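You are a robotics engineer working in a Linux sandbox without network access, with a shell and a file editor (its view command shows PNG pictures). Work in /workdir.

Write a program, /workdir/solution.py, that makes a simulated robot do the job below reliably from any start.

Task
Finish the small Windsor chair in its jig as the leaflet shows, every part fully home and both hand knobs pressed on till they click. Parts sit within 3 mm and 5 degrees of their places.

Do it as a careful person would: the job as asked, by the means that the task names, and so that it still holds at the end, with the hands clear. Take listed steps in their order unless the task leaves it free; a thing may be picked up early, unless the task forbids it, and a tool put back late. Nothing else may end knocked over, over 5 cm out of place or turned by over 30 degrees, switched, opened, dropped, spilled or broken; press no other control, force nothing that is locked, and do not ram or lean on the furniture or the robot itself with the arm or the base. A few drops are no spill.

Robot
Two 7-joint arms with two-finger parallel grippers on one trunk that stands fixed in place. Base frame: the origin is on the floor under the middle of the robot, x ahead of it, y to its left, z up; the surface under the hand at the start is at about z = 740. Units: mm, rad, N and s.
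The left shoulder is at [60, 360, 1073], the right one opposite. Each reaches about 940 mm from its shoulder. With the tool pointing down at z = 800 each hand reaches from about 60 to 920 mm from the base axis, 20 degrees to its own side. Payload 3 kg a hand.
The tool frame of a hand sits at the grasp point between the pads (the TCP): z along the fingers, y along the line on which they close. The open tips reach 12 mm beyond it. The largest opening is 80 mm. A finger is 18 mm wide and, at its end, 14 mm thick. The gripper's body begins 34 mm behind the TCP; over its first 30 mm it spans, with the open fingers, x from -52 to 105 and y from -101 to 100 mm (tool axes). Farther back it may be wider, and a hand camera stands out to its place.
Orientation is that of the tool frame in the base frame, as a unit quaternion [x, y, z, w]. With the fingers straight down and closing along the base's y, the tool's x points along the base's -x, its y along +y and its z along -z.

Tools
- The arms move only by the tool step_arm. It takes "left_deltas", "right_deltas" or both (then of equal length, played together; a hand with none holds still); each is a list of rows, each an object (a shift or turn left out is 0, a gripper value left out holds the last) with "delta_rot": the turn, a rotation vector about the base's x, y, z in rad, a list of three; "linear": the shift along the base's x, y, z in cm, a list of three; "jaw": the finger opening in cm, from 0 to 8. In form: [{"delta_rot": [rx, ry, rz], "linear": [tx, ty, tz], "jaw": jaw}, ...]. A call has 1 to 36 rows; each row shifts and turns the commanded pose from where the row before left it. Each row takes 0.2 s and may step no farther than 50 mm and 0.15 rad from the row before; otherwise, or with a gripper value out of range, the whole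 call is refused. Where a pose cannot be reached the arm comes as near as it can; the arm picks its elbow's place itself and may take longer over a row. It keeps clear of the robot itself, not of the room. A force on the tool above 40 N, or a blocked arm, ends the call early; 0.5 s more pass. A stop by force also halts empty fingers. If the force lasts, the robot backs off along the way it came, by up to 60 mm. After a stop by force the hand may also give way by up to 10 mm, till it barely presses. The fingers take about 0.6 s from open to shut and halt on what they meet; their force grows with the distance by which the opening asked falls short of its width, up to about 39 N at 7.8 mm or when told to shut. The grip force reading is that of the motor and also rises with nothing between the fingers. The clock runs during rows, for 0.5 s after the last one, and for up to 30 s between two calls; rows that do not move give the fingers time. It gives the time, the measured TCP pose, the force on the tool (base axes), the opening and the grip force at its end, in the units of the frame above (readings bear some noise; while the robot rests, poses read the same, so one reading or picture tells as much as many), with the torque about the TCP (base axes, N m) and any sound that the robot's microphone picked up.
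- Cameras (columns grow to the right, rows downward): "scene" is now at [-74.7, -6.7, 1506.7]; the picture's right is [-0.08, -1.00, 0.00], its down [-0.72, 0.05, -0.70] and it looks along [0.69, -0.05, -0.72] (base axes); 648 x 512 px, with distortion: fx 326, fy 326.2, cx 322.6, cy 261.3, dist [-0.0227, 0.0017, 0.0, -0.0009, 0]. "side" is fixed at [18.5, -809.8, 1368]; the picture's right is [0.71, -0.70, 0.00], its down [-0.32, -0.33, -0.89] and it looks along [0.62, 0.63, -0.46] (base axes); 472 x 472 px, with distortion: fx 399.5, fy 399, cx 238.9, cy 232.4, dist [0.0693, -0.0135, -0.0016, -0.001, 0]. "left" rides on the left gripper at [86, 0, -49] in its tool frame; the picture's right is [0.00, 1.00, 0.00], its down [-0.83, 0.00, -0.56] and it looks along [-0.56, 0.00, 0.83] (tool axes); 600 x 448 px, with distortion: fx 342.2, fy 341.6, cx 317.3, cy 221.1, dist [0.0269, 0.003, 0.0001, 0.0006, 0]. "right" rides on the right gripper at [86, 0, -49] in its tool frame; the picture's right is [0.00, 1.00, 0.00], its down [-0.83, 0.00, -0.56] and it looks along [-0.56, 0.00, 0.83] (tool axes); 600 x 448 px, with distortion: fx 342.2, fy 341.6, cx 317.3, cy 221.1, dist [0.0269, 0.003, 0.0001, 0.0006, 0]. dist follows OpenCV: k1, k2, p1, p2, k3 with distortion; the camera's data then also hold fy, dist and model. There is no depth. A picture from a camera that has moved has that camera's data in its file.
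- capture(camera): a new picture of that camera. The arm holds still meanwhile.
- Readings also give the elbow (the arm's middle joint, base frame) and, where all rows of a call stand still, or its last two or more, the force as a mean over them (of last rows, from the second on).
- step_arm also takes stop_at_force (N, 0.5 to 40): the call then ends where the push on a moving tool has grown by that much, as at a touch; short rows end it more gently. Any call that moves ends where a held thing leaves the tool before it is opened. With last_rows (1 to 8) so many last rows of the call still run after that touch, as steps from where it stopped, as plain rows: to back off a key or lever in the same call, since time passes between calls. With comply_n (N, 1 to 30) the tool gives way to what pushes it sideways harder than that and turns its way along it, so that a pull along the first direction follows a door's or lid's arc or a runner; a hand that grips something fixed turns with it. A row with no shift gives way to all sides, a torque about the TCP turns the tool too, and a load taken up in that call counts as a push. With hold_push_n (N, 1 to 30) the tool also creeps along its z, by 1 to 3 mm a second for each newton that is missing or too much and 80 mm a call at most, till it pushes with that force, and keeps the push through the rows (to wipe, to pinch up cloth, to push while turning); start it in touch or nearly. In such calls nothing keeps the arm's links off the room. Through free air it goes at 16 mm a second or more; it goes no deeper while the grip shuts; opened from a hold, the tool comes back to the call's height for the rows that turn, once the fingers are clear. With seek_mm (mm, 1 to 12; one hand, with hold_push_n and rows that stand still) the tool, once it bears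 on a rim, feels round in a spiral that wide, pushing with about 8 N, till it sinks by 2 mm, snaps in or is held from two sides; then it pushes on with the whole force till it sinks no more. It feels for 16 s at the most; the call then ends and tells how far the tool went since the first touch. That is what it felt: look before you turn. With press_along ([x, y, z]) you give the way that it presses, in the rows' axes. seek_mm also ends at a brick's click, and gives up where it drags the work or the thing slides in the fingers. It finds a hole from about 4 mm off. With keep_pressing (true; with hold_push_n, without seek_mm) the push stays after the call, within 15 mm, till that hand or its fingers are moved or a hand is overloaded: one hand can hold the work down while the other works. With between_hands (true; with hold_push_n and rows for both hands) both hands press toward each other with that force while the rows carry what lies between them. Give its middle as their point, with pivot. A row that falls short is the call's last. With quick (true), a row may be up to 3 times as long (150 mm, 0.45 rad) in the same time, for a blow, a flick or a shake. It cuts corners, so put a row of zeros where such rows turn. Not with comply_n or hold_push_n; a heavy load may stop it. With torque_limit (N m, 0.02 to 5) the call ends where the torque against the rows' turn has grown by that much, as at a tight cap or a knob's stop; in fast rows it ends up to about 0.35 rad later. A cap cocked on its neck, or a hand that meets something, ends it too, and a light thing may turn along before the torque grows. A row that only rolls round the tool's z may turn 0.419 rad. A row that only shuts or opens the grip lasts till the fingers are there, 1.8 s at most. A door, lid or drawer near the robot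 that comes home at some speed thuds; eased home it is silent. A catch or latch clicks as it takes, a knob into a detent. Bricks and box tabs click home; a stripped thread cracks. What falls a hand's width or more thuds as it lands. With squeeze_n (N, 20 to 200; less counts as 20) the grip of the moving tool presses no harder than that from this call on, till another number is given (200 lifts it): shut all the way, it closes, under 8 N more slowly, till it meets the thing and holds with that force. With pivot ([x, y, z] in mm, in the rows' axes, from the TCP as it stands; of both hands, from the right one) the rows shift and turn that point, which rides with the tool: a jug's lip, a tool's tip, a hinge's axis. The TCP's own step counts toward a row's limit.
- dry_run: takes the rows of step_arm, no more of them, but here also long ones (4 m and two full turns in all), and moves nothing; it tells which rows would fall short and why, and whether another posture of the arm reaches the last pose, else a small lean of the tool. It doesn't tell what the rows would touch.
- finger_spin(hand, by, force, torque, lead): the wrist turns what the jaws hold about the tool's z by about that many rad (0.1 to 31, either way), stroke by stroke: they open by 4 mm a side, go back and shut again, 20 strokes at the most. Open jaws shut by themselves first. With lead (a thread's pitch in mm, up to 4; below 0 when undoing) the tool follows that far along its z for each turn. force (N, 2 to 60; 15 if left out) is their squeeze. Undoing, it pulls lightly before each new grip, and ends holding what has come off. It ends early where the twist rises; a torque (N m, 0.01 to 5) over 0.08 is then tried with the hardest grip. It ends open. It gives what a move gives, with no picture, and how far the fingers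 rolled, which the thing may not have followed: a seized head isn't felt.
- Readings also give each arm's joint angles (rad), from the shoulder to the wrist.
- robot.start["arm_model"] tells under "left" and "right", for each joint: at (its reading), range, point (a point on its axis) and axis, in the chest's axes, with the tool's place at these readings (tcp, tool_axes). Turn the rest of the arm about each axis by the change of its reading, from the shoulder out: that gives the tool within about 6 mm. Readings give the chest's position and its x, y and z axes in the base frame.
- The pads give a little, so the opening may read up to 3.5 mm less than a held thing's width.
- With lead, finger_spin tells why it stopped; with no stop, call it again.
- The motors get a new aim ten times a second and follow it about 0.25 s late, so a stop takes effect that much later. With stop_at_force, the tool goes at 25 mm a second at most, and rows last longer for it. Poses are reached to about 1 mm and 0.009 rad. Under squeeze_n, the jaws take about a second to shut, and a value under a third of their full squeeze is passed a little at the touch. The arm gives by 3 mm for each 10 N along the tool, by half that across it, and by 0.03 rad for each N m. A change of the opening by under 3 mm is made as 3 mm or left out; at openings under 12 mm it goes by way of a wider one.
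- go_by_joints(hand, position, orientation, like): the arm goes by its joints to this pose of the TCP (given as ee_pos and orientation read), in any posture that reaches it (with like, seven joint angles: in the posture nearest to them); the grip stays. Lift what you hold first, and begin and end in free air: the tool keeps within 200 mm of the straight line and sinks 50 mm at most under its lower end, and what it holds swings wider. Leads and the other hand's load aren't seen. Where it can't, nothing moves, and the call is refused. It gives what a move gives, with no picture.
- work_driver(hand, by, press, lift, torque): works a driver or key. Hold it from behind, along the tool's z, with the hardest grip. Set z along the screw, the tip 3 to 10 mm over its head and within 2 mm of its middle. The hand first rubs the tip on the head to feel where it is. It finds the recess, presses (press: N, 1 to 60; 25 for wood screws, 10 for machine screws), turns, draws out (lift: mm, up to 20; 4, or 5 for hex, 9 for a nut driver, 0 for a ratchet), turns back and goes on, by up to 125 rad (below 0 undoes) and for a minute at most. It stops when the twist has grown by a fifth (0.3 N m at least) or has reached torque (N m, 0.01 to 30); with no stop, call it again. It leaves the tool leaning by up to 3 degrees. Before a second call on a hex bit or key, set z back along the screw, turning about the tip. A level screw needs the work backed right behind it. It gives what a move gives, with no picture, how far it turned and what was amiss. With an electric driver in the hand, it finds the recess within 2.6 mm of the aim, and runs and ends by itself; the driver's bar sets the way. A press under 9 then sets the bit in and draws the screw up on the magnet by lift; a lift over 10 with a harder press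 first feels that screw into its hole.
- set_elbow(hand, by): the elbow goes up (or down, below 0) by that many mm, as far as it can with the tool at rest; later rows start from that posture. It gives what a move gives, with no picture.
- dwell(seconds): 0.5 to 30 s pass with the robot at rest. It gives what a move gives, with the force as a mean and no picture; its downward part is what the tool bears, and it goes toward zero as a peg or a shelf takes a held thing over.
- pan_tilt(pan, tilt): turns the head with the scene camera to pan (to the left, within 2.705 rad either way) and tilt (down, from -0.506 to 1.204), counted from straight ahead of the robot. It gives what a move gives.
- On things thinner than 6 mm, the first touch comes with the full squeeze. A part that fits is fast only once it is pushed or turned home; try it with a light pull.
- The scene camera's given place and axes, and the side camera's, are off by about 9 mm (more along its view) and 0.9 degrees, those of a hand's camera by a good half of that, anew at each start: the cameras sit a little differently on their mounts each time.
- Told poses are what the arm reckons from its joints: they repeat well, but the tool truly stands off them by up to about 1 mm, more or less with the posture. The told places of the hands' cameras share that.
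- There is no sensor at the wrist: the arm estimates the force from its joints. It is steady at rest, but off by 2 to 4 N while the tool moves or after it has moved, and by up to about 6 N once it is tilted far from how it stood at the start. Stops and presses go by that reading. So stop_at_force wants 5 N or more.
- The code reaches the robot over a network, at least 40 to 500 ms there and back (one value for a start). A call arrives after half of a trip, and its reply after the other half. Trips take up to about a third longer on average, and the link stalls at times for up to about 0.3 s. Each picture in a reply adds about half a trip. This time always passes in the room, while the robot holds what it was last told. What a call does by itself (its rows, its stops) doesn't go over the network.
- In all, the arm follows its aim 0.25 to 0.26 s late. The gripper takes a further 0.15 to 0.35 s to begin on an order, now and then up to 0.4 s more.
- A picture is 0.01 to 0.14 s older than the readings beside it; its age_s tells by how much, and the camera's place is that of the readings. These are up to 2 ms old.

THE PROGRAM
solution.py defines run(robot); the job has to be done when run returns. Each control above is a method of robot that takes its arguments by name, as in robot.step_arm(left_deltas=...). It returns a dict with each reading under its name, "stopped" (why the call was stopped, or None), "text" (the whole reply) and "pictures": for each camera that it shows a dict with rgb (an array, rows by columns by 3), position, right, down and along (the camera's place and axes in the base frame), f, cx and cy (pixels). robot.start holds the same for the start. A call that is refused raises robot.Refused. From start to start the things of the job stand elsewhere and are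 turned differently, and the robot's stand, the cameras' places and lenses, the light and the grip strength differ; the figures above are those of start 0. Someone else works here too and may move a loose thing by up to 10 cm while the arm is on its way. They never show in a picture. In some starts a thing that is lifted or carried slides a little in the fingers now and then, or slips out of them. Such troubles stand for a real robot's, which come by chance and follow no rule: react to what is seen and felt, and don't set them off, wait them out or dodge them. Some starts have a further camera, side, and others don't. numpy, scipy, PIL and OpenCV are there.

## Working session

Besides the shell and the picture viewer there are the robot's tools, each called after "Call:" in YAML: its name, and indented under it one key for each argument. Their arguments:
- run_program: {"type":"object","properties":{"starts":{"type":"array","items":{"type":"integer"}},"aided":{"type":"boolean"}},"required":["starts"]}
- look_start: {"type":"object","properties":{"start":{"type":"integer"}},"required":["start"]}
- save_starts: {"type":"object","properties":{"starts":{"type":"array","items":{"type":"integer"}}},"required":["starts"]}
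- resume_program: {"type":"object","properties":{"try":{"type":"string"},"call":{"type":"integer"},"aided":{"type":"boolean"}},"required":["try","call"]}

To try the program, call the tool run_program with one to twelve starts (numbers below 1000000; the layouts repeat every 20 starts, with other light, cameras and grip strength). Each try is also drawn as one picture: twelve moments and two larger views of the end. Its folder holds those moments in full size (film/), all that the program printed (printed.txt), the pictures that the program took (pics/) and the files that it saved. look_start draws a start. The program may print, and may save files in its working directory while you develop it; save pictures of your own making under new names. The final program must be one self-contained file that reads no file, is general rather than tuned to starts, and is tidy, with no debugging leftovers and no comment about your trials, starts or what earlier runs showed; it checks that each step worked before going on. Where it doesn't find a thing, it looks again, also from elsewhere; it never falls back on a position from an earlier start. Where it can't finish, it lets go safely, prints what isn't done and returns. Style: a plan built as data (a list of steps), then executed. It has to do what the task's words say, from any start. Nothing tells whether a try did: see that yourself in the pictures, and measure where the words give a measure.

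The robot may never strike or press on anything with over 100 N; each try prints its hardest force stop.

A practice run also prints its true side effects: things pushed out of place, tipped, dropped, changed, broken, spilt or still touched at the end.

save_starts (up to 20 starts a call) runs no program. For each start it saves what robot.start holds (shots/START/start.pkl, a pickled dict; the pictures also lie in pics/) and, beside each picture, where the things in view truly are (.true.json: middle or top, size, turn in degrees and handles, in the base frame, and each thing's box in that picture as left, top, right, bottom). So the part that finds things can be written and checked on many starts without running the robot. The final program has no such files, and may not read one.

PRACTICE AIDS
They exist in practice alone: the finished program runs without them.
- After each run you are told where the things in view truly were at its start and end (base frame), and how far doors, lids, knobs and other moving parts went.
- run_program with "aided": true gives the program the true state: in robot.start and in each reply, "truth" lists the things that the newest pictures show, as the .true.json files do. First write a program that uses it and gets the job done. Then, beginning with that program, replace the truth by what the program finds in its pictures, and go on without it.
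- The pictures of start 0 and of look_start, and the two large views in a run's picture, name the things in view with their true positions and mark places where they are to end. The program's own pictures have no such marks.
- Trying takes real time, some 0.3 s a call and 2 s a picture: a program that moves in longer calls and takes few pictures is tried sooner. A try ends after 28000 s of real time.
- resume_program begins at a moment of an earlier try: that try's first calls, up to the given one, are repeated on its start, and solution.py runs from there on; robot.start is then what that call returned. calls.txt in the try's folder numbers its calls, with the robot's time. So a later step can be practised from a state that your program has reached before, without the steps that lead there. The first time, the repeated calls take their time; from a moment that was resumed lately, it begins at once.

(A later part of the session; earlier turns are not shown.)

```bash
cd /workdir; cat src/d_arm.py
```

```text
# ---------------------------------------------------------------- hands

CAMERA = Pose((86, 0, -49), np.array([[0, 1, 0], [-0.8264, 0, -0.5631], [-0.5631, 0, 0.8264]]).T)
BODY = np.array([[(-21, 21), (-102, 102), (-66, -34)], [(-32, 32), (-104, 104), (-112, -66)],
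                 [(-53, -20), (-17, 17), (-82, -42)], [(76, 109), (-15, 15), (-82, -47)],
                 [(20, 80), (-8, 8), (-97, -62)], [(-45, 45), (-26, 26), (-295, -105)],
                 [(-36, 36), (-36, 36), (-295, -105)], [(-26, 26), (-45, 45), (-295, -105)],
                 [(-28, 28), (0, 92), (-148, -108)]], float)
UPPER_ARM, FOREARM, WRIST_OFFSET, HAND_LENGTH, ELBOW_KINK = 326.6, 392.8, 88.0, 207.0, 0.2116
# Balls round the forearm, as (back from the wrist, toward its flat side, radius).
FOREARM_BALLS = np.array([(0, 0, 60), (0, 75, 56), (95, 75, 50), (180, 45, 56), (265, 10, 64), (370, 0, 85)], float)


@cache
def ball(radius):
    return Shape([lathe(list(radius * heading(np.arange(-60.0, 61, 30))[:, 1::-1]), sides=10)], spacing=25)


def hand_boxes(opening):
    """The hand as blocks in its tool frame: two finger tips, two finger roots, then the body."""
    w = opening / 2
    return np.concatenate([[[(-9, 9), (w, w + 14), (-12, 12)], [(-9, 9), (-w - 14, -w), (-12, 12)],
                            [(-10, 10), (w + 6, w + 26), (-34, -12)], [(-10, 10), (-w - 26, -w - 6), (-34, -12)]], BODY])


@cache
def hand_shape(opening):
    return Shape([box(*b) for b in hand_boxes(opening)], spacing=14)


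def aimed(target, azimuth, elevation, distance, aside=0.0, ahead=0.0):
    """The tool pose from which the hand's camera looks down at a target."""
    R = hand_axes(azimuth, 55.7 - elevation)
    eye = np.asarray(target, float) - R @ CAMERA.R @ (aside, ahead, distance)
    return Pose(eye - R @ CAMERA.p, R)


MOVED = "isn't where it was"


class Hopeless(Exception):
    """The job can't be finished."""


class Trouble(Exception):
    """Something didn't go as planned; it is worth another try."""


class Blocked(Trouble):
    """A hand can't get to where it should."""


class Bumped(Trouble):
    """A hand has met something on its way."""


class Lost(Trouble):
    """A part isn't where it was thought to be."""

    def __init__(self, thing, how=MOVED):
        super().__init__(f"the {thing.kind.name} {how}")
        thing.lost, thing.measured = True, False


class Fallen(Lost):
    """A part is lost and may lie any way up."""

    def __init__(self, thing, how):
        super().__init__(thing, how)
        thing.fallen = True


@dataclass
class Load:
    """What a hand holds: the thing, its pose in the tool's frame and its width between the fingers."""
    thing: object
    pose: Pose
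    width: float


@dataclass
class Posture:
    """How an arm stands: its wrist and elbow, the direction of its forearm and that of the forearm's flat side."""
    wrist: np.ndarray
    elbow: np.ndarray
    forearm: np.ndarray
    flat: np.ndarray

    @property
    def centres(self):
        return self.wrist + FOREARM_BALLS[:, :2] @ np.array([-self.forearm, self.flat])

    @property
    def balls(self):
        return [(ball(radius), Pose(centre)) for centre, radius in zip(self.centres, FOREARM_BALLS[:, 2])]


class Hand:
    """One arm with its gripper and camera. All poses are in the seat's frame, in which the robot stands at base."""

    def __init__(self, robot, side, readings):
        self.robot, self.side, self.readings = robot, side, readings
        self.sign = 1 if side == "left" else -1
        self.base, self.mount = Pose(), Pose()
        self.rest = Pose((450, 450 * self.sign, 1150), hand_axes(0))
        self.load = None
        self.barred = []
        self.clicked = False

    def reading(self, name):
        return np.array(self.readings[f"{self.side}_{name}"], float)

    @property
    def pose(self):
        return self.base * Pose(self.reading("ee_pos"), Rotation.from_quat(self.reading("orientation")).as_matrix())

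    @property
    def opening(self):
        return float(self.reading("opening"))

    @property
    def force(self):
        return self.base.R @ self.reading("contact_force")

    @property
    def shoulder(self):
        return self.base((60, 360 * self.sign, 1073))

    @property
    def shape(self):
        return hand_shape(round(self.opening))

    def azimuth(self, pose):
        """The hand's heading, counted so that the wrist's end stops don't lie between any two of them."""
        middle = bearing(pose.p - self.shoulder) - 45 * self.sign
        return middle + wrap(bearing(pose.R[:, 1]) - 90 - middle)

    @property
    def posture(self):
        """How the arm stands now, from its joint readings."""
        model = self.readings["arm_model"][self.side]
        link, points, axes = self.base * Pose(self.readings["chest position"]), [], []
        for point, axis, angle in zip(model["point"], model["axis"], self.reading("joint angles") - model["at"]):
            points.append(link(point))
            axes.append(link.R @ axis)
            R = turn(angle * np.array(axis))
            link = link * Pose(point - R @ point, R)
        return Posture(points[5], points[3], -self.sign * axes[4], -self.sign * axes[5])

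    def posture_at(self, pose):
        """How the arm would stand in this pose with its elbow up."""
        z, shoulder = pose.R[:, 2], self.shoulder
        flange = pose.p - HAND_LENGTH * z
        out = unit((flange - shoulder) * (1, 1, 0))
        across = unit(out - z * (out @ z))
        for _ in range(4):
            line = flange - WRIST_OFFSET * across - shoulder
            length = min(max(np.linalg.norm(line), 150), UPPER_ARM + FOREARM - 0.5)
            ahead = line / np.linalg.norm(line)
            down = unit(ahead * ahead[2] - Z)
            bend = np.arccos((length ** 2 + FOREARM ** 2 - UPPER_ARM ** 2) / (2 * length * FOREARM))
            forearm = np.cos(bend + ELBOW_KINK) * ahead + np.sin(bend + ELBOW_KINK) * down
            across = unit(forearm - z * (forearm @ z) + 0.3 * across)
        wrist = flange - WRIST_OFFSET * across
        elbow = wrist - FOREARM * (np.cos(bend) * ahead + np.sin(bend) * down)
        return Posture(wrist, elbow, forearm, self.sign * np.cross(z, across))

    def strain(self, pose):
        """How near the arm is to its limits in this pose: 0 is at ease, over 1 out of reach."""
        posture = self.posture_at(pose)
        line = posture.wrist - self.shoulder
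        length, twist = np.linalg.norm(line), self.sign * (self.azimuth(pose) - bearing(pose.p - self.shoulder))
        raised = np.cross(pose.R[:, 2], posture.forearm) @ unit((-line[1], line[0], 0))
        return max(0, (length - 650) / 55, (350 - length) / 80, (twist - 75) / 32, (-165 - twist) / 32,
                   (raised + 0.1) / 0.6, (330 - self.base.local(pose.p)[0]) / 110)

    def is_barred(self, pose):
        """Whether the hand has lately failed to get to a pose much like this one."""
        return any(pose.near(other, 80) for other in self.barred)

    def between(self, here, there, pace=45.0):
        """Evenly spaced poses that lead from here to there."""
        a, b = self.azimuth(here), self.azimuth(there)
        first = about(Z, -a) @ here.R
        rest = Rotation.from_matrix(about(Z, -b) @ there.R @ first.T).as_rotvec()
        angle = np.hypot(np.radians(b - a), np.linalg.norm(rest)) + min(np.radians(abs(b - a)), abs(rest[2]))
        n = int(max(np.linalg.norm(there.p - here.p) / pace, angle / (0.003 * min(pace, 45)))) + 1
        return [Pose(here.p + s * (there.p - here.p), about(Z, a + s * (b - a)) @ turn(s * rest) @ first)
                for s in np.arange(1, n + 1) / n]

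    def through(self, poses, pace=45.0):
        path = [self.pose]
        for there in poses:
            if not path[-1].near(there, 0.05):
                path += self.between(path[-1], there, pace)
        return path

    def row(self, step):
        return {"linear": list(step[:3] @ self.base.R / 10), "delta_rot": list(step[3:] @ self.base.R)}

    def call(self, control, **arguments):
        try:
            reply = getattr(self.robot, control)(**arguments)
        except self.robot.Refused as refusal:
            raise Trouble(f"the robot refused {control}: {refusal}") from refusal
        self.readings.update(reply)
        self.clicked |= any(sound in str(reply.get("heard")) for sound in ("snap", "click"))
        counted(self, control, reply)  #D
        return reply

    def play(self, rows, **options):
        for first in range(0, len(rows), 36):
            reply = self.call("step_arm", **{f"{self.side}_deltas": rows[first:first + 36]}, **options)
            if self.load and self.opening < 0.4 * self.load.width:
                thing = self.load.thing
                thing.pose, self.load = self.pose * self.load.pose, None
                raise Fallen(thing, "slipped out of the fingers")
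            if reply["stopped"]:
                break
        return reply

    def reaches(self, *poses):
        """Asks the robot whether the hand can go through these poses."""
        path = self.through(poses)
        path = path[:-1:len(path) // 35 + 1] + path[-1:]
        rows = [self.row(a.to(b)) for a, b in zip(path, path[1:])]
        if not rows:
            return True
        reply = self.call("dry_run", **{f"{self.side}_deltas": rows})
        short(self, path, reply)  #D
        return "fall short" not in reply["text"]

    def go(self, *poses, pace=45.0, jaw=None):
        """Moves through the poses at pace mm a row and makes sure that the hand has arrived."""
        path = self.through(poses, pace)
        if len(path) == 1 and jaw is None:
            return
        rows = [self.row(a.to(b)) for a, b in zip(path, path[1:])] + [self.row(np.zeros(6))]
        if jaw is not None:
            rows[0]["jaw"] = jaw / 10
        reply = self.play(rows)
        off = self.pose.to(path[-1])
        if reply["stopped"]:
            raise Bumped(f"the {self.side} hand was {reply['stopped']}")
        if np.linalg.norm(off[:3]) > 8 or np.linalg.norm(off[3:]) > 0.08:
            raise Blocked(f"the {self.side} hand didn't arrive")

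    def follow(self, way, jaw=None):
        """Goes along a way, putting the elbow right before and after its last stretch."""
        pace = 35 if self.load else 45
        self.go(*way[:-1], pace=pace, jaw=jaw)
        self.raise_elbow()
        if not way[-1].near(way[-2], 0.05):
            self.go(way[-1], pace=pace)
            self.raise_elbow()

    def raise_elbow(self):
        """Brings the elbow back up if it has swung aside."""
        for _ in range(2):
            posture = self.posture
            aside = (posture.elbow - self.shoulder) @ unit(np.cross(Z, posture.wrist - self.shoulder))
            if abs(aside) > 45:
                self.call("set_elbow", hand=self.side, by=300)
                note("  elbow", self.side, aside, self.reading("joint angles"), self.posture.wrist - self.posture_at(self.pose).wrist)  #D

    @property
    def winding(self):
        """How far the first and third joints have turned against each other."""
        return abs(self.reading("joint angles")[2])

    def unwind(self):
        """Turns the upper arm straight again; this needs free air round the hand."""
        like = self.reading("joint angles")
        like[0], like[2] = like[0] + like[2], 0
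        self.call("go_by_joints", hand=self.side, position=list(self.reading("ee_pos")),
                  orientation=list(self.reading("orientation")), like=list(like))
        note("  unwound", self.side, like, self.reading("joint angles"))  #D

    def shift(self, by, pace=45.0, **options):
        """Shifts the hand without turning it."""
        n = int(np.linalg.norm(by) / pace) + 1
        return self.play([self.row(np.r_[by, 0, 0, 0] / n)] * n, **options)

    def settle(self, target, point=(0, 0, 0), within=0.35):
        """Shifts the hand till a point that rides with it is at the target."""
        for _ in range(3):
            off = target - self.pose(point)
            if np.linalg.norm(off * (1, 1, 0.4)) < within:
                break
            self.shift(off)

    def grip(self, opening, **options):
        return self.play([{"jaw": opening / 10}], **options)

    def release(self, opening):
        """Opens the fingers and draws them back."""
        self.load = None
        self.grip(opening)
        self.shift(-60 * self.pose.R[:, 2], 15)

    def look(self):
        view = View(self.call("capture", camera=self.side)["pictures"][self.side], self.base, self.mount)
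        view.hand = self.pose
        return view.behind([(Shape(self.shape.solids[:4]), self.pose)], 5)
```

```bash
cd /workdir; cat src/f_plan.py; cat src/e_cal.py
```

```text
# ---------------------------------------------------------------- planning

ROOMY = 25.0
AWKWARD = 5.0


@dataclass(eq=False)
class Thing:
    """Something on the bench. Parts have a kind, and a holder and a slot in it while they belong in the rack or the block."""
    shape: Shape
    pose: Pose
    kind: Kind = None
    holder: object = None
    slot: Pose = None
    home: bool = False
    measured: bool = False
    lost: bool = False
    fallen: bool = False
    upturned: bool = False

    @property
    def points(self):
        return self.pose(self.shape.points)

    @property
    def lies(self):
        return self.pose.lean > 45


@dataclass
class Grasp:
    """How a hand takes a thing and sets it in: the thing's pose at both ends, as turned for this hold."""
    hand: Hand
    thing: Thing
    hold: Hold
    start: Pose
    goal: Pose
    final: bool


def ranked(options, extra):
    """Yields (cost, item) pairs from the best on, with extra(item) added to each cost; infinite ones are left out."""
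    heap = [(cost, k, False, item) for k, (cost, item) in enumerate(options) if cost < np.inf]
    heapq.heapify(heap)
    while heap:
        cost, k, complete, item = heapq.heappop(heap)
        if complete:
            yield cost, item
        elif (cost := cost + extra(item)) < np.inf:
            heapq.heappush(heap, (cost, k, True, item))


def cheapest(options, extra):
    return next(ranked(options, extra), (np.inf, None))


def effort(hand, poses):
    strain = max(hand.strain(pose) for pose in poses)
    return 3 * strain ** 2 if strain < 1 and not any(map(hand.is_barred, poses)) else np.inf


def crowding(gap):
    return (max(0, 20 - gap) / 8) ** 2 if gap > 5 else np.inf


class Room:
    """The space round a hand, given by points on all that it must keep clear of."""

    def __init__(self, hand, things):
        self.hand = hand
        self.points = np.concatenate([pose(shape.points) for shape, pose in things])
        self.tree = cKDTree(self.points)

    def gap(self, pose, opening):
        """How far the hand and forearm stay from everything; the fingers need less room, and next to none below."""
        boxes = hand_boxes(opening)
        middles, halves = boxes.mean(2), np.diff(boxes)[..., 0] / 2
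        middles[:4] += 4 * pose.R[2]
        lowest = pose(middles)[:, 2] - halves @ np.abs(pose.R[2])
        q = pose.local(self.points[self.points[:, 2] > lowest.min() - 2 * ROOMY]).astype(np.float32)
        q = q[(np.abs(q - (28, 0, -140)) < (81 + ROOMY, 104 + ROOMY, 155 + ROOMY)).all(1)]
        outside = np.maximum(np.abs(q[:, None] - middles) - halves, 0)
        gaps = np.minimum(np.sqrt((outside ** 2).sum(2).min(0, initial=1e4)), lowest - BENCH + 3)
        arm = self.tree.query(self.hand.posture_at(pose).centres, distance_upper_bound=130)[0] - FOREARM_BALLS[:, 2]
        return min(2.5 * gaps[:4].min(), gaps[4:].min(), arm.min() - 10)

    def loaded_gap(self, pose, opening):
        gap, load = self.gap(pose, opening), self.hand.load
        if load:
            points = (pose * load.pose)(load.thing.shape.points[::3])
            gap = min(gap, self.tree.query(points, distance_upper_bound=2 * ROOMY)[0].min(), points[:, 2].min() - BENCH)
        return gap

    def blocked(self, eye, targets):
        """The share of the lines of sight that pass close by something."""
        lines = [target + unit(eye - target) * np.arange(25, np.linalg.norm(eye - target), 5)[:, None] for target in targets]
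        return np.mean([self.tree.query(line, distance_upper_bound=9)[0].min() < 9 for line in lines])

    def route(self, goal, opening):
        """A short way to the goal that keeps its distance: up, across (perhaps round the front) and down."""
        hand, here = self.hand, self.hand.pose
        ends = [(end.p, 0.8 * self.loaded_gap(end, opening) - 1) for end in (here, goal)]
        strain = max(1.0, hand.strain(here) + 0.1)

        def fault(way):
            worst = 0
            for pose in hand.through(way, 20)[1:]:
                wanted = min([ROOMY] + [gap + 0.25 * np.linalg.norm((pose.p - end)[:2]) for end, gap in ends])
                gap = self.loaded_gap(pose, opening)
                if gap < min(0.5 * wanted, wanted - 4):
                    return np.inf
                worst = max(worst, 150 * (wanted - gap), 2000 * (hand.strain(pose) - strain))
            return worst

        options = []
        for height in np.arange(min(here.p[2], goal.p[2]), 430, 30):
            first, last = (end.shifted(max(0, height - end.p[2]) * Z) for end in (here, goal))
            across = hand.between(first, last)
            for detour in (0 * X, -80 * X, 80 * hand.sign * Y - 80 * X, 160 * hand.sign * Y - 80 * X):
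                way = [first, across[(len(across) - 1) // 2].shifted(detour), last, goal]
                options.append((np.linalg.norm(np.diff([here.p] + [w.p for w in way], axis=0), axis=1).sum(), way))
        return next((way for _, way in islice(ranked(options, fault), 5) if hand.reaches(*way)), None)

    def vantage(self, targets, azimuth, elevation, distance, aside, sight):
        """A pose from which the hand sees the targets past all that is in sight, as near to the wish as can be."""
        targets = np.reshape(targets, (-1, 3))
        options = [((a / 35) ** 2 + ((e - elevation) / 15) ** 2 + 6 * (d - 1), (azimuth + a, e, d * distance))
                   for a in range(-170, 180, 10) for e in elevation + np.arange(-50, 51, 10) if 12 < e < 92
                   for d in (1, 1.15, 1.3, 1.6, 2)]

        def trouble(option):
            pose = aimed(targets.mean(0), *option, aside)
            cost = effort(self.hand, [pose])
            if cost == np.inf or self.gap(pose, 80) < ROOMY:
                return np.inf
            return cost + 5 * sight.blocked(pose(CAMERA.p), targets)

        option = cheapest(options, trouble)[1]
        if option is None:
            raise Blocked(f"the {self.hand.side} hand finds no place to look from")
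        return aimed(targets.mean(0), *option, aside)


def rise(kind, pose, hold):
    """How far a hand must go up from its hold till the fingers are well over the part."""
    return max(40, pose(kind.shape.points)[:, 2].max() - (pose * hold.tool).p[2] + 35)


def best_spin(room, kind, pose, hold, stroke, span):
    """The cost and the pose of a part, turned so that the hand has most room to come down on it with this hold."""
    hand, heights = room.hand, np.arange(0, stroke + rise(kind, pose, hold) + 1, 20)

    def crowded(spun):
        worst = 0
        for height in heights:
            if worst < np.inf:
                worst = max(worst, crowding(room.gap((spun * hold.tool).shifted(height * Z), span + 12)))
        return worst

    options = []
    for spun in (pose * level(0, 0, 0, spin) for spin in kind.spins):
        tool = spun * hold.tool
        if abs(tool.R[2, 1]) < 0.15 and tool.R[2, 2] < -0.4:
            twist = wrap(hand.azimuth(tool) - bearing(tool.p - hand.shoulder))
            options.append((effort(hand, [tool, tool.shifted(heights[-1] * Z)]) + (twist / 120) ** 2, spun))
    return cheapest(options, crowded)


class Planner:
    """Chooses among hands, parts and holds; rooms holds a room for each (hand, part) that may be used."""

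    def __init__(self, rooms):
        self.rooms, self.known = rooms, {}

    def placing(self, hand, thing, hold, pose, stroke=0):
        if (hand, hold, pose, stroke) not in self.known:
            self.known[hand, hold, pose, stroke] = best_spin(self.rooms[hand, thing], thing.kind, pose, hold, stroke, hold.width)
        return self.known[hand, hold, pose, stroke]

    def taking(self, hand, thing, hold, pose):
        if (hand, hold, pose) not in self.known:
            room = self.rooms[hand, thing]
            swept = [hold.squared(pose, share)(thing.shape.points) for share in (0.5, 0.75, 1)]
            jams = hold.skew and (room.tree.query(swept, distance_upper_bound=5)[0] < 4).mean() > 0.01
            self.known[hand, hold, pose] = (np.inf, None) if jams else best_spin(room, thing.kind, hold.squared(pose), hold, 0, hold.span)
        return self.known[hand, hold, pose]

    def move(self, goal, final, start=None):
        """The cost and the best grasp for taking a part to the goal, from where it is or from start."""
        grasps = {}

        def both_ends(option):
            hand, thing, hold = option
            if final and self.placing(hand, thing, hold, goal, thing.kind.stroke)[1] is None:
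                return np.inf
            taking, taken = self.taking(hand, thing, hold, start or thing.pose)
            if taken is None:
                return np.inf
            placing, placed = self.placing(hand, thing, hold, goal, thing.kind.stroke * final)
            grasps[option] = Grasp(hand, thing, hold, taken, placed, final)
            return placing + taking

        options = [(hold.cost * (1 if final else 0.5) + np.linalg.norm(thing.pose.p - goal.p) / 1000
                    + 0.5 * (hand.sign * thing.pose.p[1] < 0), (hand, thing, hold)) for hand, thing in self.rooms
                   for hold in (thing.kind.rescues if thing.lies and not final else thing.kind.holds)]
        cost, option = cheapest(options, both_ends)
        return cost, grasps.get(option)

    def relay(self, spots, home):
        """The cost and the best grasp for moving a part to a spot from where it is then taken home, or else toward one."""
        def onward(spot):
            return self.move(home, True, spot)[0]

        def best(ahead):
            ways = ((max(AWKWARD, cost + ahead(spot) + there), grasp) for cost, spot in spots if ahead(spot) < np.inf
                    for there, grasp in [self.move(spot, False)] if grasp)
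            return min(islice(ways, 30), key=lambda way: way[0], default=None)

        handy = any(onward(spot) < np.inf for _, spot in spots)
        return handy and (best(onward) or best(lambda spot: 4 * AWKWARD)) or (np.inf, None)


def calibrate(views):
    """From several pictures of the four leg ends: how the camera sits on its mount, and where the robot stands."""
    scale = np.array([5, 5, 10, 0.01, 0.01, 0.01, 20, 20, 20, 0.001, 0.001, 0.1])
    found = []
    for view in views:
        _, guess = search(DISCS.stencil(2, 0), [view], (-45, 45, -45, 45), np.arange(-10, 11, 2), 1.5)[0]
        seat, _ = fit(DISCS, guess, [view], (10, 10, 15, 0.02, 0.02, 0.05), 8)
        seat, share = fit(DISCS, seat, [view], FREE, 3)
        if share > 0.6:
            found.append((view, view.project(seat(LEG_ENDS))))
    if len(found) < 5:
        raise Trouble("the leg ends on the seat can't be made out")
    guess = found[0][0].told * found[0][0].pose.inverse()

    def solution(q):
        return Pose().nudged(q[:6] * scale[:6]), guess.nudged(q[6:] * scale[6:])

    def errors(q):
        mount, seat = solution(q)
        return np.concatenate([(v.project(seat(LEG_ENDS), v.told * mount) - seen).ravel() / 0.5
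                               for v, seen in found] + [q])
    solved = least_squares(errors, np.zeros(12), loss="soft_l1")
    if np.median(np.abs(solved.fun)) > 1.5:
        raise Trouble("the pictures of the seat don't agree")
    mount, seat = solution(solved.x)
    return mount, seat.inverse()
```

```bash
cd /workdir; cat src/g_shop.py
```

```text
# ---------------------------------------------------------------- the workshop

BENCH_HEIGHT = 740.0
BENCH_AREA, WORK_AREA = (-320, 300, -640, 480), (-320, 260, -480, 480)
# The heights on which a fallen part may rest: the bench, the jig's foot, the rack or block, the seat.
FLOORS = (BENCH, BENCH + 9, BENCH + 17, 0)
ALL_ROUND, HALF_ROUND, OTHER_HALF = range(0, 360, 3), range(-90, 90, 3), range(90, 270, 3)
PROPPED = (30, 30, 8, 0.06, 0.06, 0.3)

# Views as (azimuth from the shoulder's bearing, elevation, distance, aside), mirrored for the right hand.
SEAT_VIEWS = [(40, 56, 230, 0), (40, 56, 260, 100), (40, 56, 260, -100), (60, 45, 220, 0), (10, 30, 230, 0),
              (10, 85, 210, 0), (-30, 70, 200, 0), (-40, 35, 230, 0), (-85, 55, 220, 0)]
# Views as (x, y, azimuth, elevation, distance), likewise; each further list is for what the one before didn't show.
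BENCH_VIEWS = [[(-110, 60, -20, 75, 400), (40, 260, 0, 75, 460), (0, 260, -70, 65, 440), (-60, 400, 0, 75, 440)],
               [(120, 120, -80, 70, 420), (-150, 250, 20, 80, 380), (-60, 100, -40, 45, 480), (100, 380, -20, 60, 440)]]


def round_about(point, reach):
    return point[0] - reach, point[0] + reach, point[1] - reach, point[1] + reach


def holes_show(crest, views):
    """Whether the crest rail lies with its holes up."""
    spots = crest(BOW_CENTRE + BOW_RADIUS * heading(np.arange(-40.0, 41, 10)) + 30 * Z)
    light = np.mean([view.sample(view.rgb, view.project(spots)[None])[0].sum(1) for view in views], 0)
    note("holes", light[::2] / np.median(light[1::2]))  #D
    return np.median(light[::2]) < 0.85 * np.median(light[1::2])


class Workshop:
    """Both hands and all that is known of the bench."""

    def __init__(self, robot):
        self.robot = robot
        readings = dict(robot.start)
        self.hands = [Hand(robot, side, readings) for side in ("left", "right")]
        self.things = [Thing(SEAT, Pose()), Thing(JIG, Pose())]
        self.top = self.worker = None
        self.earlier = []

    def other(self, hand):
        return self.hands[hand is self.hands[0]]

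    def loose(self, kind):
        return [thing for thing in self.things if thing.kind is kind and not thing.home]

    def standing(self, *without):
        held = [hand.load.thing for hand in self.hands if hand.load]
        return [(t.shape, t.pose) for t in self.things if not (t.lost or t in without or t in held)]

    def room(self, hand, also=()):
        other = self.other(hand)
        carried = [(other.load.thing.shape, other.pose * other.load.pose)] if other.load else []
        return Room(hand, self.standing() + [(other.shape, other.pose)] + other.posture.balls + carried + list(also))

    # ------------------------------------------------------------ getting about

    def travel(self, hand, goal, jaw=None, insist=True):
        """Takes a hand to the goal on a clear way; if it insists, the other one is sent aside where there is none."""
        if hand.winding > (1.8 if hand.load else 1.3):
            self.park(hand)
        opening = max(hand.opening, jaw or 0)
        way = self.room(hand).route(goal, opening)
        if way is None and insist:
            self.park(self.other(hand), insist=False)
            way = self.room(hand).route(goal, opening)
        try:
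            if way is None:
                raise Blocked(f"there is no clear way for the {hand.side} hand")
            hand.follow(way, jaw)
        except (Blocked, Bumped) as e:  #R         except (Blocked, Bumped):
            note("  barred", hand.side, e, goal.p)  #D
            hand.barred.append(goal)
            raise

    def park(self, hand, insist=True):
        """Takes a hand to its place of rest; if it insists, the other one goes first where it is in the way."""
        goal = hand.base * hand.rest
        if not hand.pose.near(goal, 10):
            way = self.room(hand).route(goal, hand.opening)
            if way is None and insist:
                self.park(self.other(hand), insist=False)
                way = self.room(hand).route(goal, hand.opening)
            if way is None:
                note("  no way to park", hand.side)  #D
                way = [hand.pose.shifted(max(0, 300 - hand.pose.p[2]) * Z), goal]
            hand.follow(way)
        if hand.winding > 0.6:
            hand.unwind()

    def make_way(self, hand):
        """Sends the other hand aside if it was the one at work till now."""
        if self.worker is self.other(hand):
            self.park(self.worker)
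        self.worker = hand

    def visit(self, hand, wish, sight, also=(), insist=True):
        """Takes a hand to a vantage, or to the next best if it can't get there."""
        for tries_left in range(4, -1, -1):
            pose = self.room(hand, also).vantage(*wish, sight)
            try:
                return hand.pose.near(pose, 5) or self.travel(hand, pose, 80, insist)
            except Blocked:
                if not tries_left:
                    raise

    def look(self, hand):
        """A picture from where the hand is, without what the other hand hides."""
        other = self.other(hand)
        return keep(hand.look().behind([(other.shape, other.pose)], 4), hand)  #R         return hand.look().behind([(other.shape, other.pose)], 4)

    def look_at(self, hand, targets, azimuth, elevation, distance, aside=0.0, without=()):
        sight = Room(hand, [t for t in self.standing(*without) if t[0] is not UNEXPLORED] + [(DISCS, Pose(BENCH * Z))])
        self.visit(hand, (targets, azimuth, elevation, distance, aside), sight)
        return self.look(hand)

    def look_round(self, hand, wishes):
        views = [self.look_at(hand, (x, y * hand.sign, BENCH), azimuth * hand.sign, *rest, without=self.things)
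                 for x, y, azimuth, *rest in wishes]
        self.park(hand)
        return views

    def bare(self, views, *without, ahead=0.0):
        """The views without what the known things hide, but for the given ones."""
        return [view.behind([t for t in self.standing(*without) if t[0] is not UNEXPLORED], ahead=ahead) for view in views]

    # ------------------------------------------------------------ finding things

    def find_seat(self):
        """Places the seat roughly from the head's camera, then finely from each hand's."""
        for hand in self.hands:
            hand.go(hand.rest)
        height = BENCH_HEIGHT - BENCH
        for pan in (None, 0.0, 0.35, -0.35):
            if pan is not None:
                self.hands[0].call("pan_tilt", pan=pan, tilt=0.75)
            view = View(self.hands[0].call("capture", camera="scene")["pictures"]["scene"])
            score, seat = search(SEAT.stencil(2, height) + DISCS.stencil(2, height), [view],
                                 (300, 850, -400, 400), range(-30, 31, 3))[0]
            note("seat", score, ps(seat))  #D
            if score > 0.45:
                break
        else:
            raise Trouble("the seat isn't to be seen")
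        for hand in self.hands:
            hand.base = seat.shifted(height * Z).inverse()
        self.things.append(Thing(UNEXPLORED, Pose()))

    def calibrate(self, hand):
        ahead = bearing(-hand.shoulder)
        views = [self.look_at(hand, (0, 0, 0), ahead + azimuth * hand.sign, *rest) for azimuth, *rest in SEAT_VIEWS]
        hand.mount, hand.base = calibrate(views)
        note("calibrated", ps(hand.base.inverse()), hand.mount.to(Pose()))  #D

    def seek(self, shape, views, stencil, yaws, rest=Pose(BENCH * Z), freedom=FLAT, area=BENCH_AREA, **options):
        """Places where a shape may lie, as (how well it matches, pose), the likeliest first."""
        found = []
        for score, guess in search(stencil, views, area, yaws, **{"count": 5, **options}):
            pose, share = fit(shape, guess * rest, views, freedom)
            found.append((0.5 * (share + score), pose))
        found.sort(key=lambda f: -f[0])
        if not options: note("seek", [(round(s, 2), np.round(p.p).astype(int).tolist(), round(p.yaw)) for s, p in found[:3]])  #D
        return found

    def seek_part(self, kind, views, area=BENCH_AREA):
        """Places where a part may stand upright on the bench."""
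        height, freedom = (BENCH + 8, PROPPED) if kind is RAIL else (BENCH, FLAT)
        return self.seek(kind.shape, views, kind.shape.stencil(3, height), [0] if kind is KNOB else ALL_ROUND,
                         Pose(height * Z), freedom, area)

    def seek_fallen(self, kind, views, area):
        """Places where a fallen part may have come to rest, upright or on its side."""
        area, found = np.clip(area, np.repeat(WORK_AREA[::2], 2), np.repeat(WORK_AREA[1::2], 2)), []
        for floor, shape, yaws in product(FLOORS, kind.guises, (HALF_ROUND, OTHER_HALF)):
            rests = [(shape.stencil(3, floor), Pose())] * kind.stands
            rests += [(shape.side_stencil(floor), shape.lying)] if kind.side else []
            for stencil, rest in rests:
                found += self.seek(shape, views, stencil, yaws, rest.shifted(floor * Z), FLAT if floor == BENCH else PROPPED,
                                   area, count=2, earlier=self.earlier)
        return sorted((f for f in found if f[1](kind.shape.points)[:, 2].min() > BENCH - 3), key=lambda f: -f[0])

    def seek_holder(self, shape, contents, views):
        """The likeliest place of a rack or block, judged by how well its parts show there too."""
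        def filled(pose):
            return np.mean([fit(kind.shape, pose * slot, views, FLAT, 3)[1] for kind, slot in contents[::2]])

        places = [(match, pose * level(0, 0, 0, spin)) for (match, pose), spin
                  in product(self.seek(shape, views, shape.stencil(2, BENCH), HALF_ROUND)[:3], (0, 180))]
        return max(((0.4 * match + 0.6 * filled(pose), pose) for match, pose in places), key=lambda f: f[0])

    def take_stock(self, views):
        """Notes the large things that the views show, each hiding its place from the next."""
        for kind in (RAIL, CREST):
            match, pose = self.seek_part(kind, self.bare(views, ahead=30))[0]
            note(kind.name, match)  #D
            if match < 0.6:
                raise Trouble(f"the {kind.name} isn't to be seen")
            self.things.append(Thing(kind.shape, pose, kind))
        for shape, contents in ((BLOCK, IN_BLOCK), (RACK, IN_RACK)):
            match, pose = self.seek_holder(shape, contents, self.bare(views, ahead=30))
            note(contents[0][0].name, match, ps(pose))  #D
            if match < 0.45:
                raise Trouble(f"the {contents[0][0].name}s aren't to be seen")
            holder = Thing(shape, pose)
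            self.things += [holder] + [Thing(kind.shape, pose * slot, kind, holder, slot) for kind, slot in contents]
        foot = [(np.array([[0, 210, BENCH], [0, -210, BENCH]]), WHITE)]
        score, pose = search(foot, self.bare(views, ahead=30), (130, 400, -500, 400), range(-45, 46, 2))[0]
        note("leaflet", score, ps(pose))  #D
        if score > 0.6:
            self.things.append(Thing(LEAFLET, pose.shifted(BENCH * Z)))
        for shape, lowest, yaws in ((OTHER_KIT, 1, HALF_ROUND), (REST, 2, ALL_ROUND)):
            plinth = Shape(shape.solids[:lowest], WALNUT)
            match, pose = self.seek(plinth, self.bare(views, ahead=30), plinth.stencil(2, BENCH), yaws)[0]
            if match > 0.3:
                self.things.append(Thing(shape, pose))
        for match, pose in self.seek_part(KNOB, self.bare(views, ahead=30)):
            if match > 0.6 and all(np.linalg.norm(pose.p - knob.pose.p) > 15 for knob in self.loose(KNOB)):
                self.things.append(Thing(KNOB.shape, level(*pose.p), KNOB))
        if len(self.loose(KNOB)) < 2:
            raise Trouble("the hand knobs aren't both to be seen")
        self.top = Delaunay(np.concatenate([pose(shape.points)[::5, :2] for shape, pose in self.standing()]))

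    def survey(self):
        """Looks over the bench from both hands, and notes the parts and all else that stands there."""
        self.find_seat()
        known, views = self.things[:2], []
        for attempt, wishes in enumerate(BENCH_VIEWS):
            for hand in self.hands:
                if attempt == 0:
                    self.calibrate(hand)
                views += self.look_round(hand, wishes)
            self.things = list(known)
            try:
                self.take_stock(views)
                self.earlier = self.bare(views)
                return
            except Trouble as missing:
                self.things, trouble = known + [Thing(UNEXPLORED, Pose())], missing
        raise trouble

    def close_views(self, hand, things):
        """Pictures of things that stand together, from close by and from two sides."""
        points = np.concatenate([thing.points for thing in things])
        middle, size = (points.min(0) + points.max(0)) / 2, np.ptp(points, axis=0).max()
        ahead = bearing(middle - hand.shoulder)
        targets = middle + 0.3 * size * np.array([X, -X, Y, -Y])
        return [self.look_at(hand, targets, ahead + aside * hand.sign, elevation, 150 + 0.55 * size, without=things)
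                for aside, elevation in [(35, 55), (-35, 55)] + [(0, 85)] * things[0].fallen]

    def inspect(self, hand, things):
        """Measures things that stand together."""
        views = self.close_views(hand, things)
        for thing in things:
            clear, freedom = self.bare(views, thing), PROPPED if thing.kind is RAIL or thing.fallen else FLAT
            pose, share, shape = max(((*fit(shape, thing.pose, clear, freedom, reach), shape) for reach in (5, 11)
                                      for shape in (thing.kind.guises if thing.fallen else [thing.shape])), key=lambda f: f[1])
            note("inspect", thing.kind.name, share, ps(pose), pose.p - thing.pose.p, [v.tag for v in views])  #D
            if share > 0.5:
                thing.pose, thing.shape, thing.measured = unrolled(pose) if thing.lies else pose, shape, True
                thing.upturned = thing.kind is CREST and thing.fallen and holes_show(pose, clear)

    def nearest_hand(self, thing):
        """The hand on a thing's side, with the other one sent aside."""
        hand = self.worker = self.hands[int(thing.points[:, 1].mean() < 0)]
        self.park(self.other(hand))
        return hand

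    def lookouts(self, thing):
        """Yields ever more views, with the area that they cover: first of a thing's last place, then of the whole bench."""
        hand, spot = self.nearest_hand(thing), np.r_[thing.points[:, :2].mean(0), BENCH]
        views = [self.look_at(hand, spot, bearing(spot - hand.shoulder) + aside, elevation, 400)
                 for aside, elevation in [(35, 70), (-35, 70)] + [(0, 88)] * thing.fallen]
        yield views, round_about(spot if thing.kind.side else thing.pose.p, 180)
        for wishes in BENCH_VIEWS:
            self.park(self.worker)
            for hand in self.hands:
                views += self.look_round(hand, wishes)
            yield views, round_about(spot, 300)

    def find_holder(self, thing, views, _):
        holder, group = thing.holder, [t for t in self.things if t.holder is thing.holder]
        contents = [(t.kind, t.slot) for t in group]
        match, pose = self.seek_holder(holder.shape, contents, self.bare(views, holder, *group, ahead=30))
        if match > 0.45:
            holder.pose = pose
            for t in group:
                t.pose, t.measured = pose * t.slot, False
        return match > 0.45

    def find_moved(self, thing, views, area):
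        match, thing.pose = self.seek_part(thing.kind, self.bare(views), area)[0]
        return match > 0.6

    def find_fallen(self, thing, views, area):
        """Goes to the likeliest places in turn, till the part shows there clearly from close by."""
        places = [(match - 0.12 * (self.top.find_simplex(middle[:2]) < 0), middle, pose)
                  for match, pose in self.seek_fallen(thing.kind, self.bare(views), area)
                  for middle in [pose(thing.shape.points).mean(0)]]
        note("TRUTH", truth(self.hands[0], thing.kind.name))  #D
        tried, best = [], (0, thing.pose)
        for match, middle, thing.pose in sorted(places, key=lambda f: -f[0]):
            if match < 0.5 or best[0] > 0.75 or len(tried) == 3 or any(np.linalg.norm(middle - other) < 40 for other in tried):
                continue
            tried.append(middle)
            note("FALLEN?", match, middle, ps(thing.pose), [v.tag for v in views])  #D
            close = self.bare(self.close_views(self.nearest_hand(thing), [thing]))
            reach = 25 if thing.lies else 25 + np.linalg.norm(middle - thing.pose.p)
            found = self.seek_fallen(thing.kind, close, round_about(middle, reach))[:1]
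            if found: note("FALLEN close", found[0][0], found[0][1](thing.shape.points).mean(0), ps(found[0][1]), [v.tag for v in close])  #D
            best = max([best] + found, key=lambda f: f[0])
        match, thing.pose = best
        return match > 0.62

    def find_in_slot(self, thing):
        """Looks whether a part that fell over its holder has dropped back into its slot."""
        fell_at, thing.pose = thing.pose, thing.holder.pose * thing.slot
        if np.linalg.norm((fell_at.p - thing.pose.p)[:2]) < 25:
            thing.fallen = False
            self.inspect(self.nearest_hand(thing), [thing])
        if not thing.measured:
            thing.pose, thing.holder, thing.fallen = fell_at, None, True
        return thing.measured

    def refind(self, thing):
        """Finds a part that isn't where it was, or the holder in which it stands."""
        if not (thing.fallen and thing.holder and self.find_in_slot(thing)):
            find = self.find_holder if thing.holder else self.find_fallen if thing.fallen else self.find_moved
            if not any(find(thing, *lookout) for lookout in self.lookouts(thing)):
                raise Hopeless(f"the {thing.kind.name} isn't to be seen anywhere")
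        thing.lost = False

    def free_spots(self, thing):
        """Poses in which a part may be laid on the bench, each with a cost, the best first."""
        others = cKDTree(np.concatenate([pose(shape.points)[:, :2] for shape, pose in self.standing(thing)]))
        places = np.array(list(product(range(-260, 200, 25), range(-450, 451, 25))), float)
        spots = []
        for yaw in range(0, 360, 30):
            rest = level(0, 0, BENCH, yaw) * (thing.shape.lying if thing.lies else Pose())
            middle = rest(thing.shape.points)[:, :2].mean(0)
            outlines = places[:, None] + (rest(thing.shape.points[::17])[:, :2] - middle)
            gaps = others.query(outlines, distance_upper_bound=60)[0].min(1).clip(0, 60)
            costs = np.linalg.norm(places - thing.points[:, :2].mean(0), axis=1) / 400 + (60 - gaps) / 30
            free = (gaps > 15) & (self.top.find_simplex(outlines) >= 0).all(1)
            spots += [(cost, rest.shifted(np.r_[place - middle, 0])) for cost, place in zip(costs[free], places[free])]
        return sorted(spots, key=lambda spot: spot[0])
```

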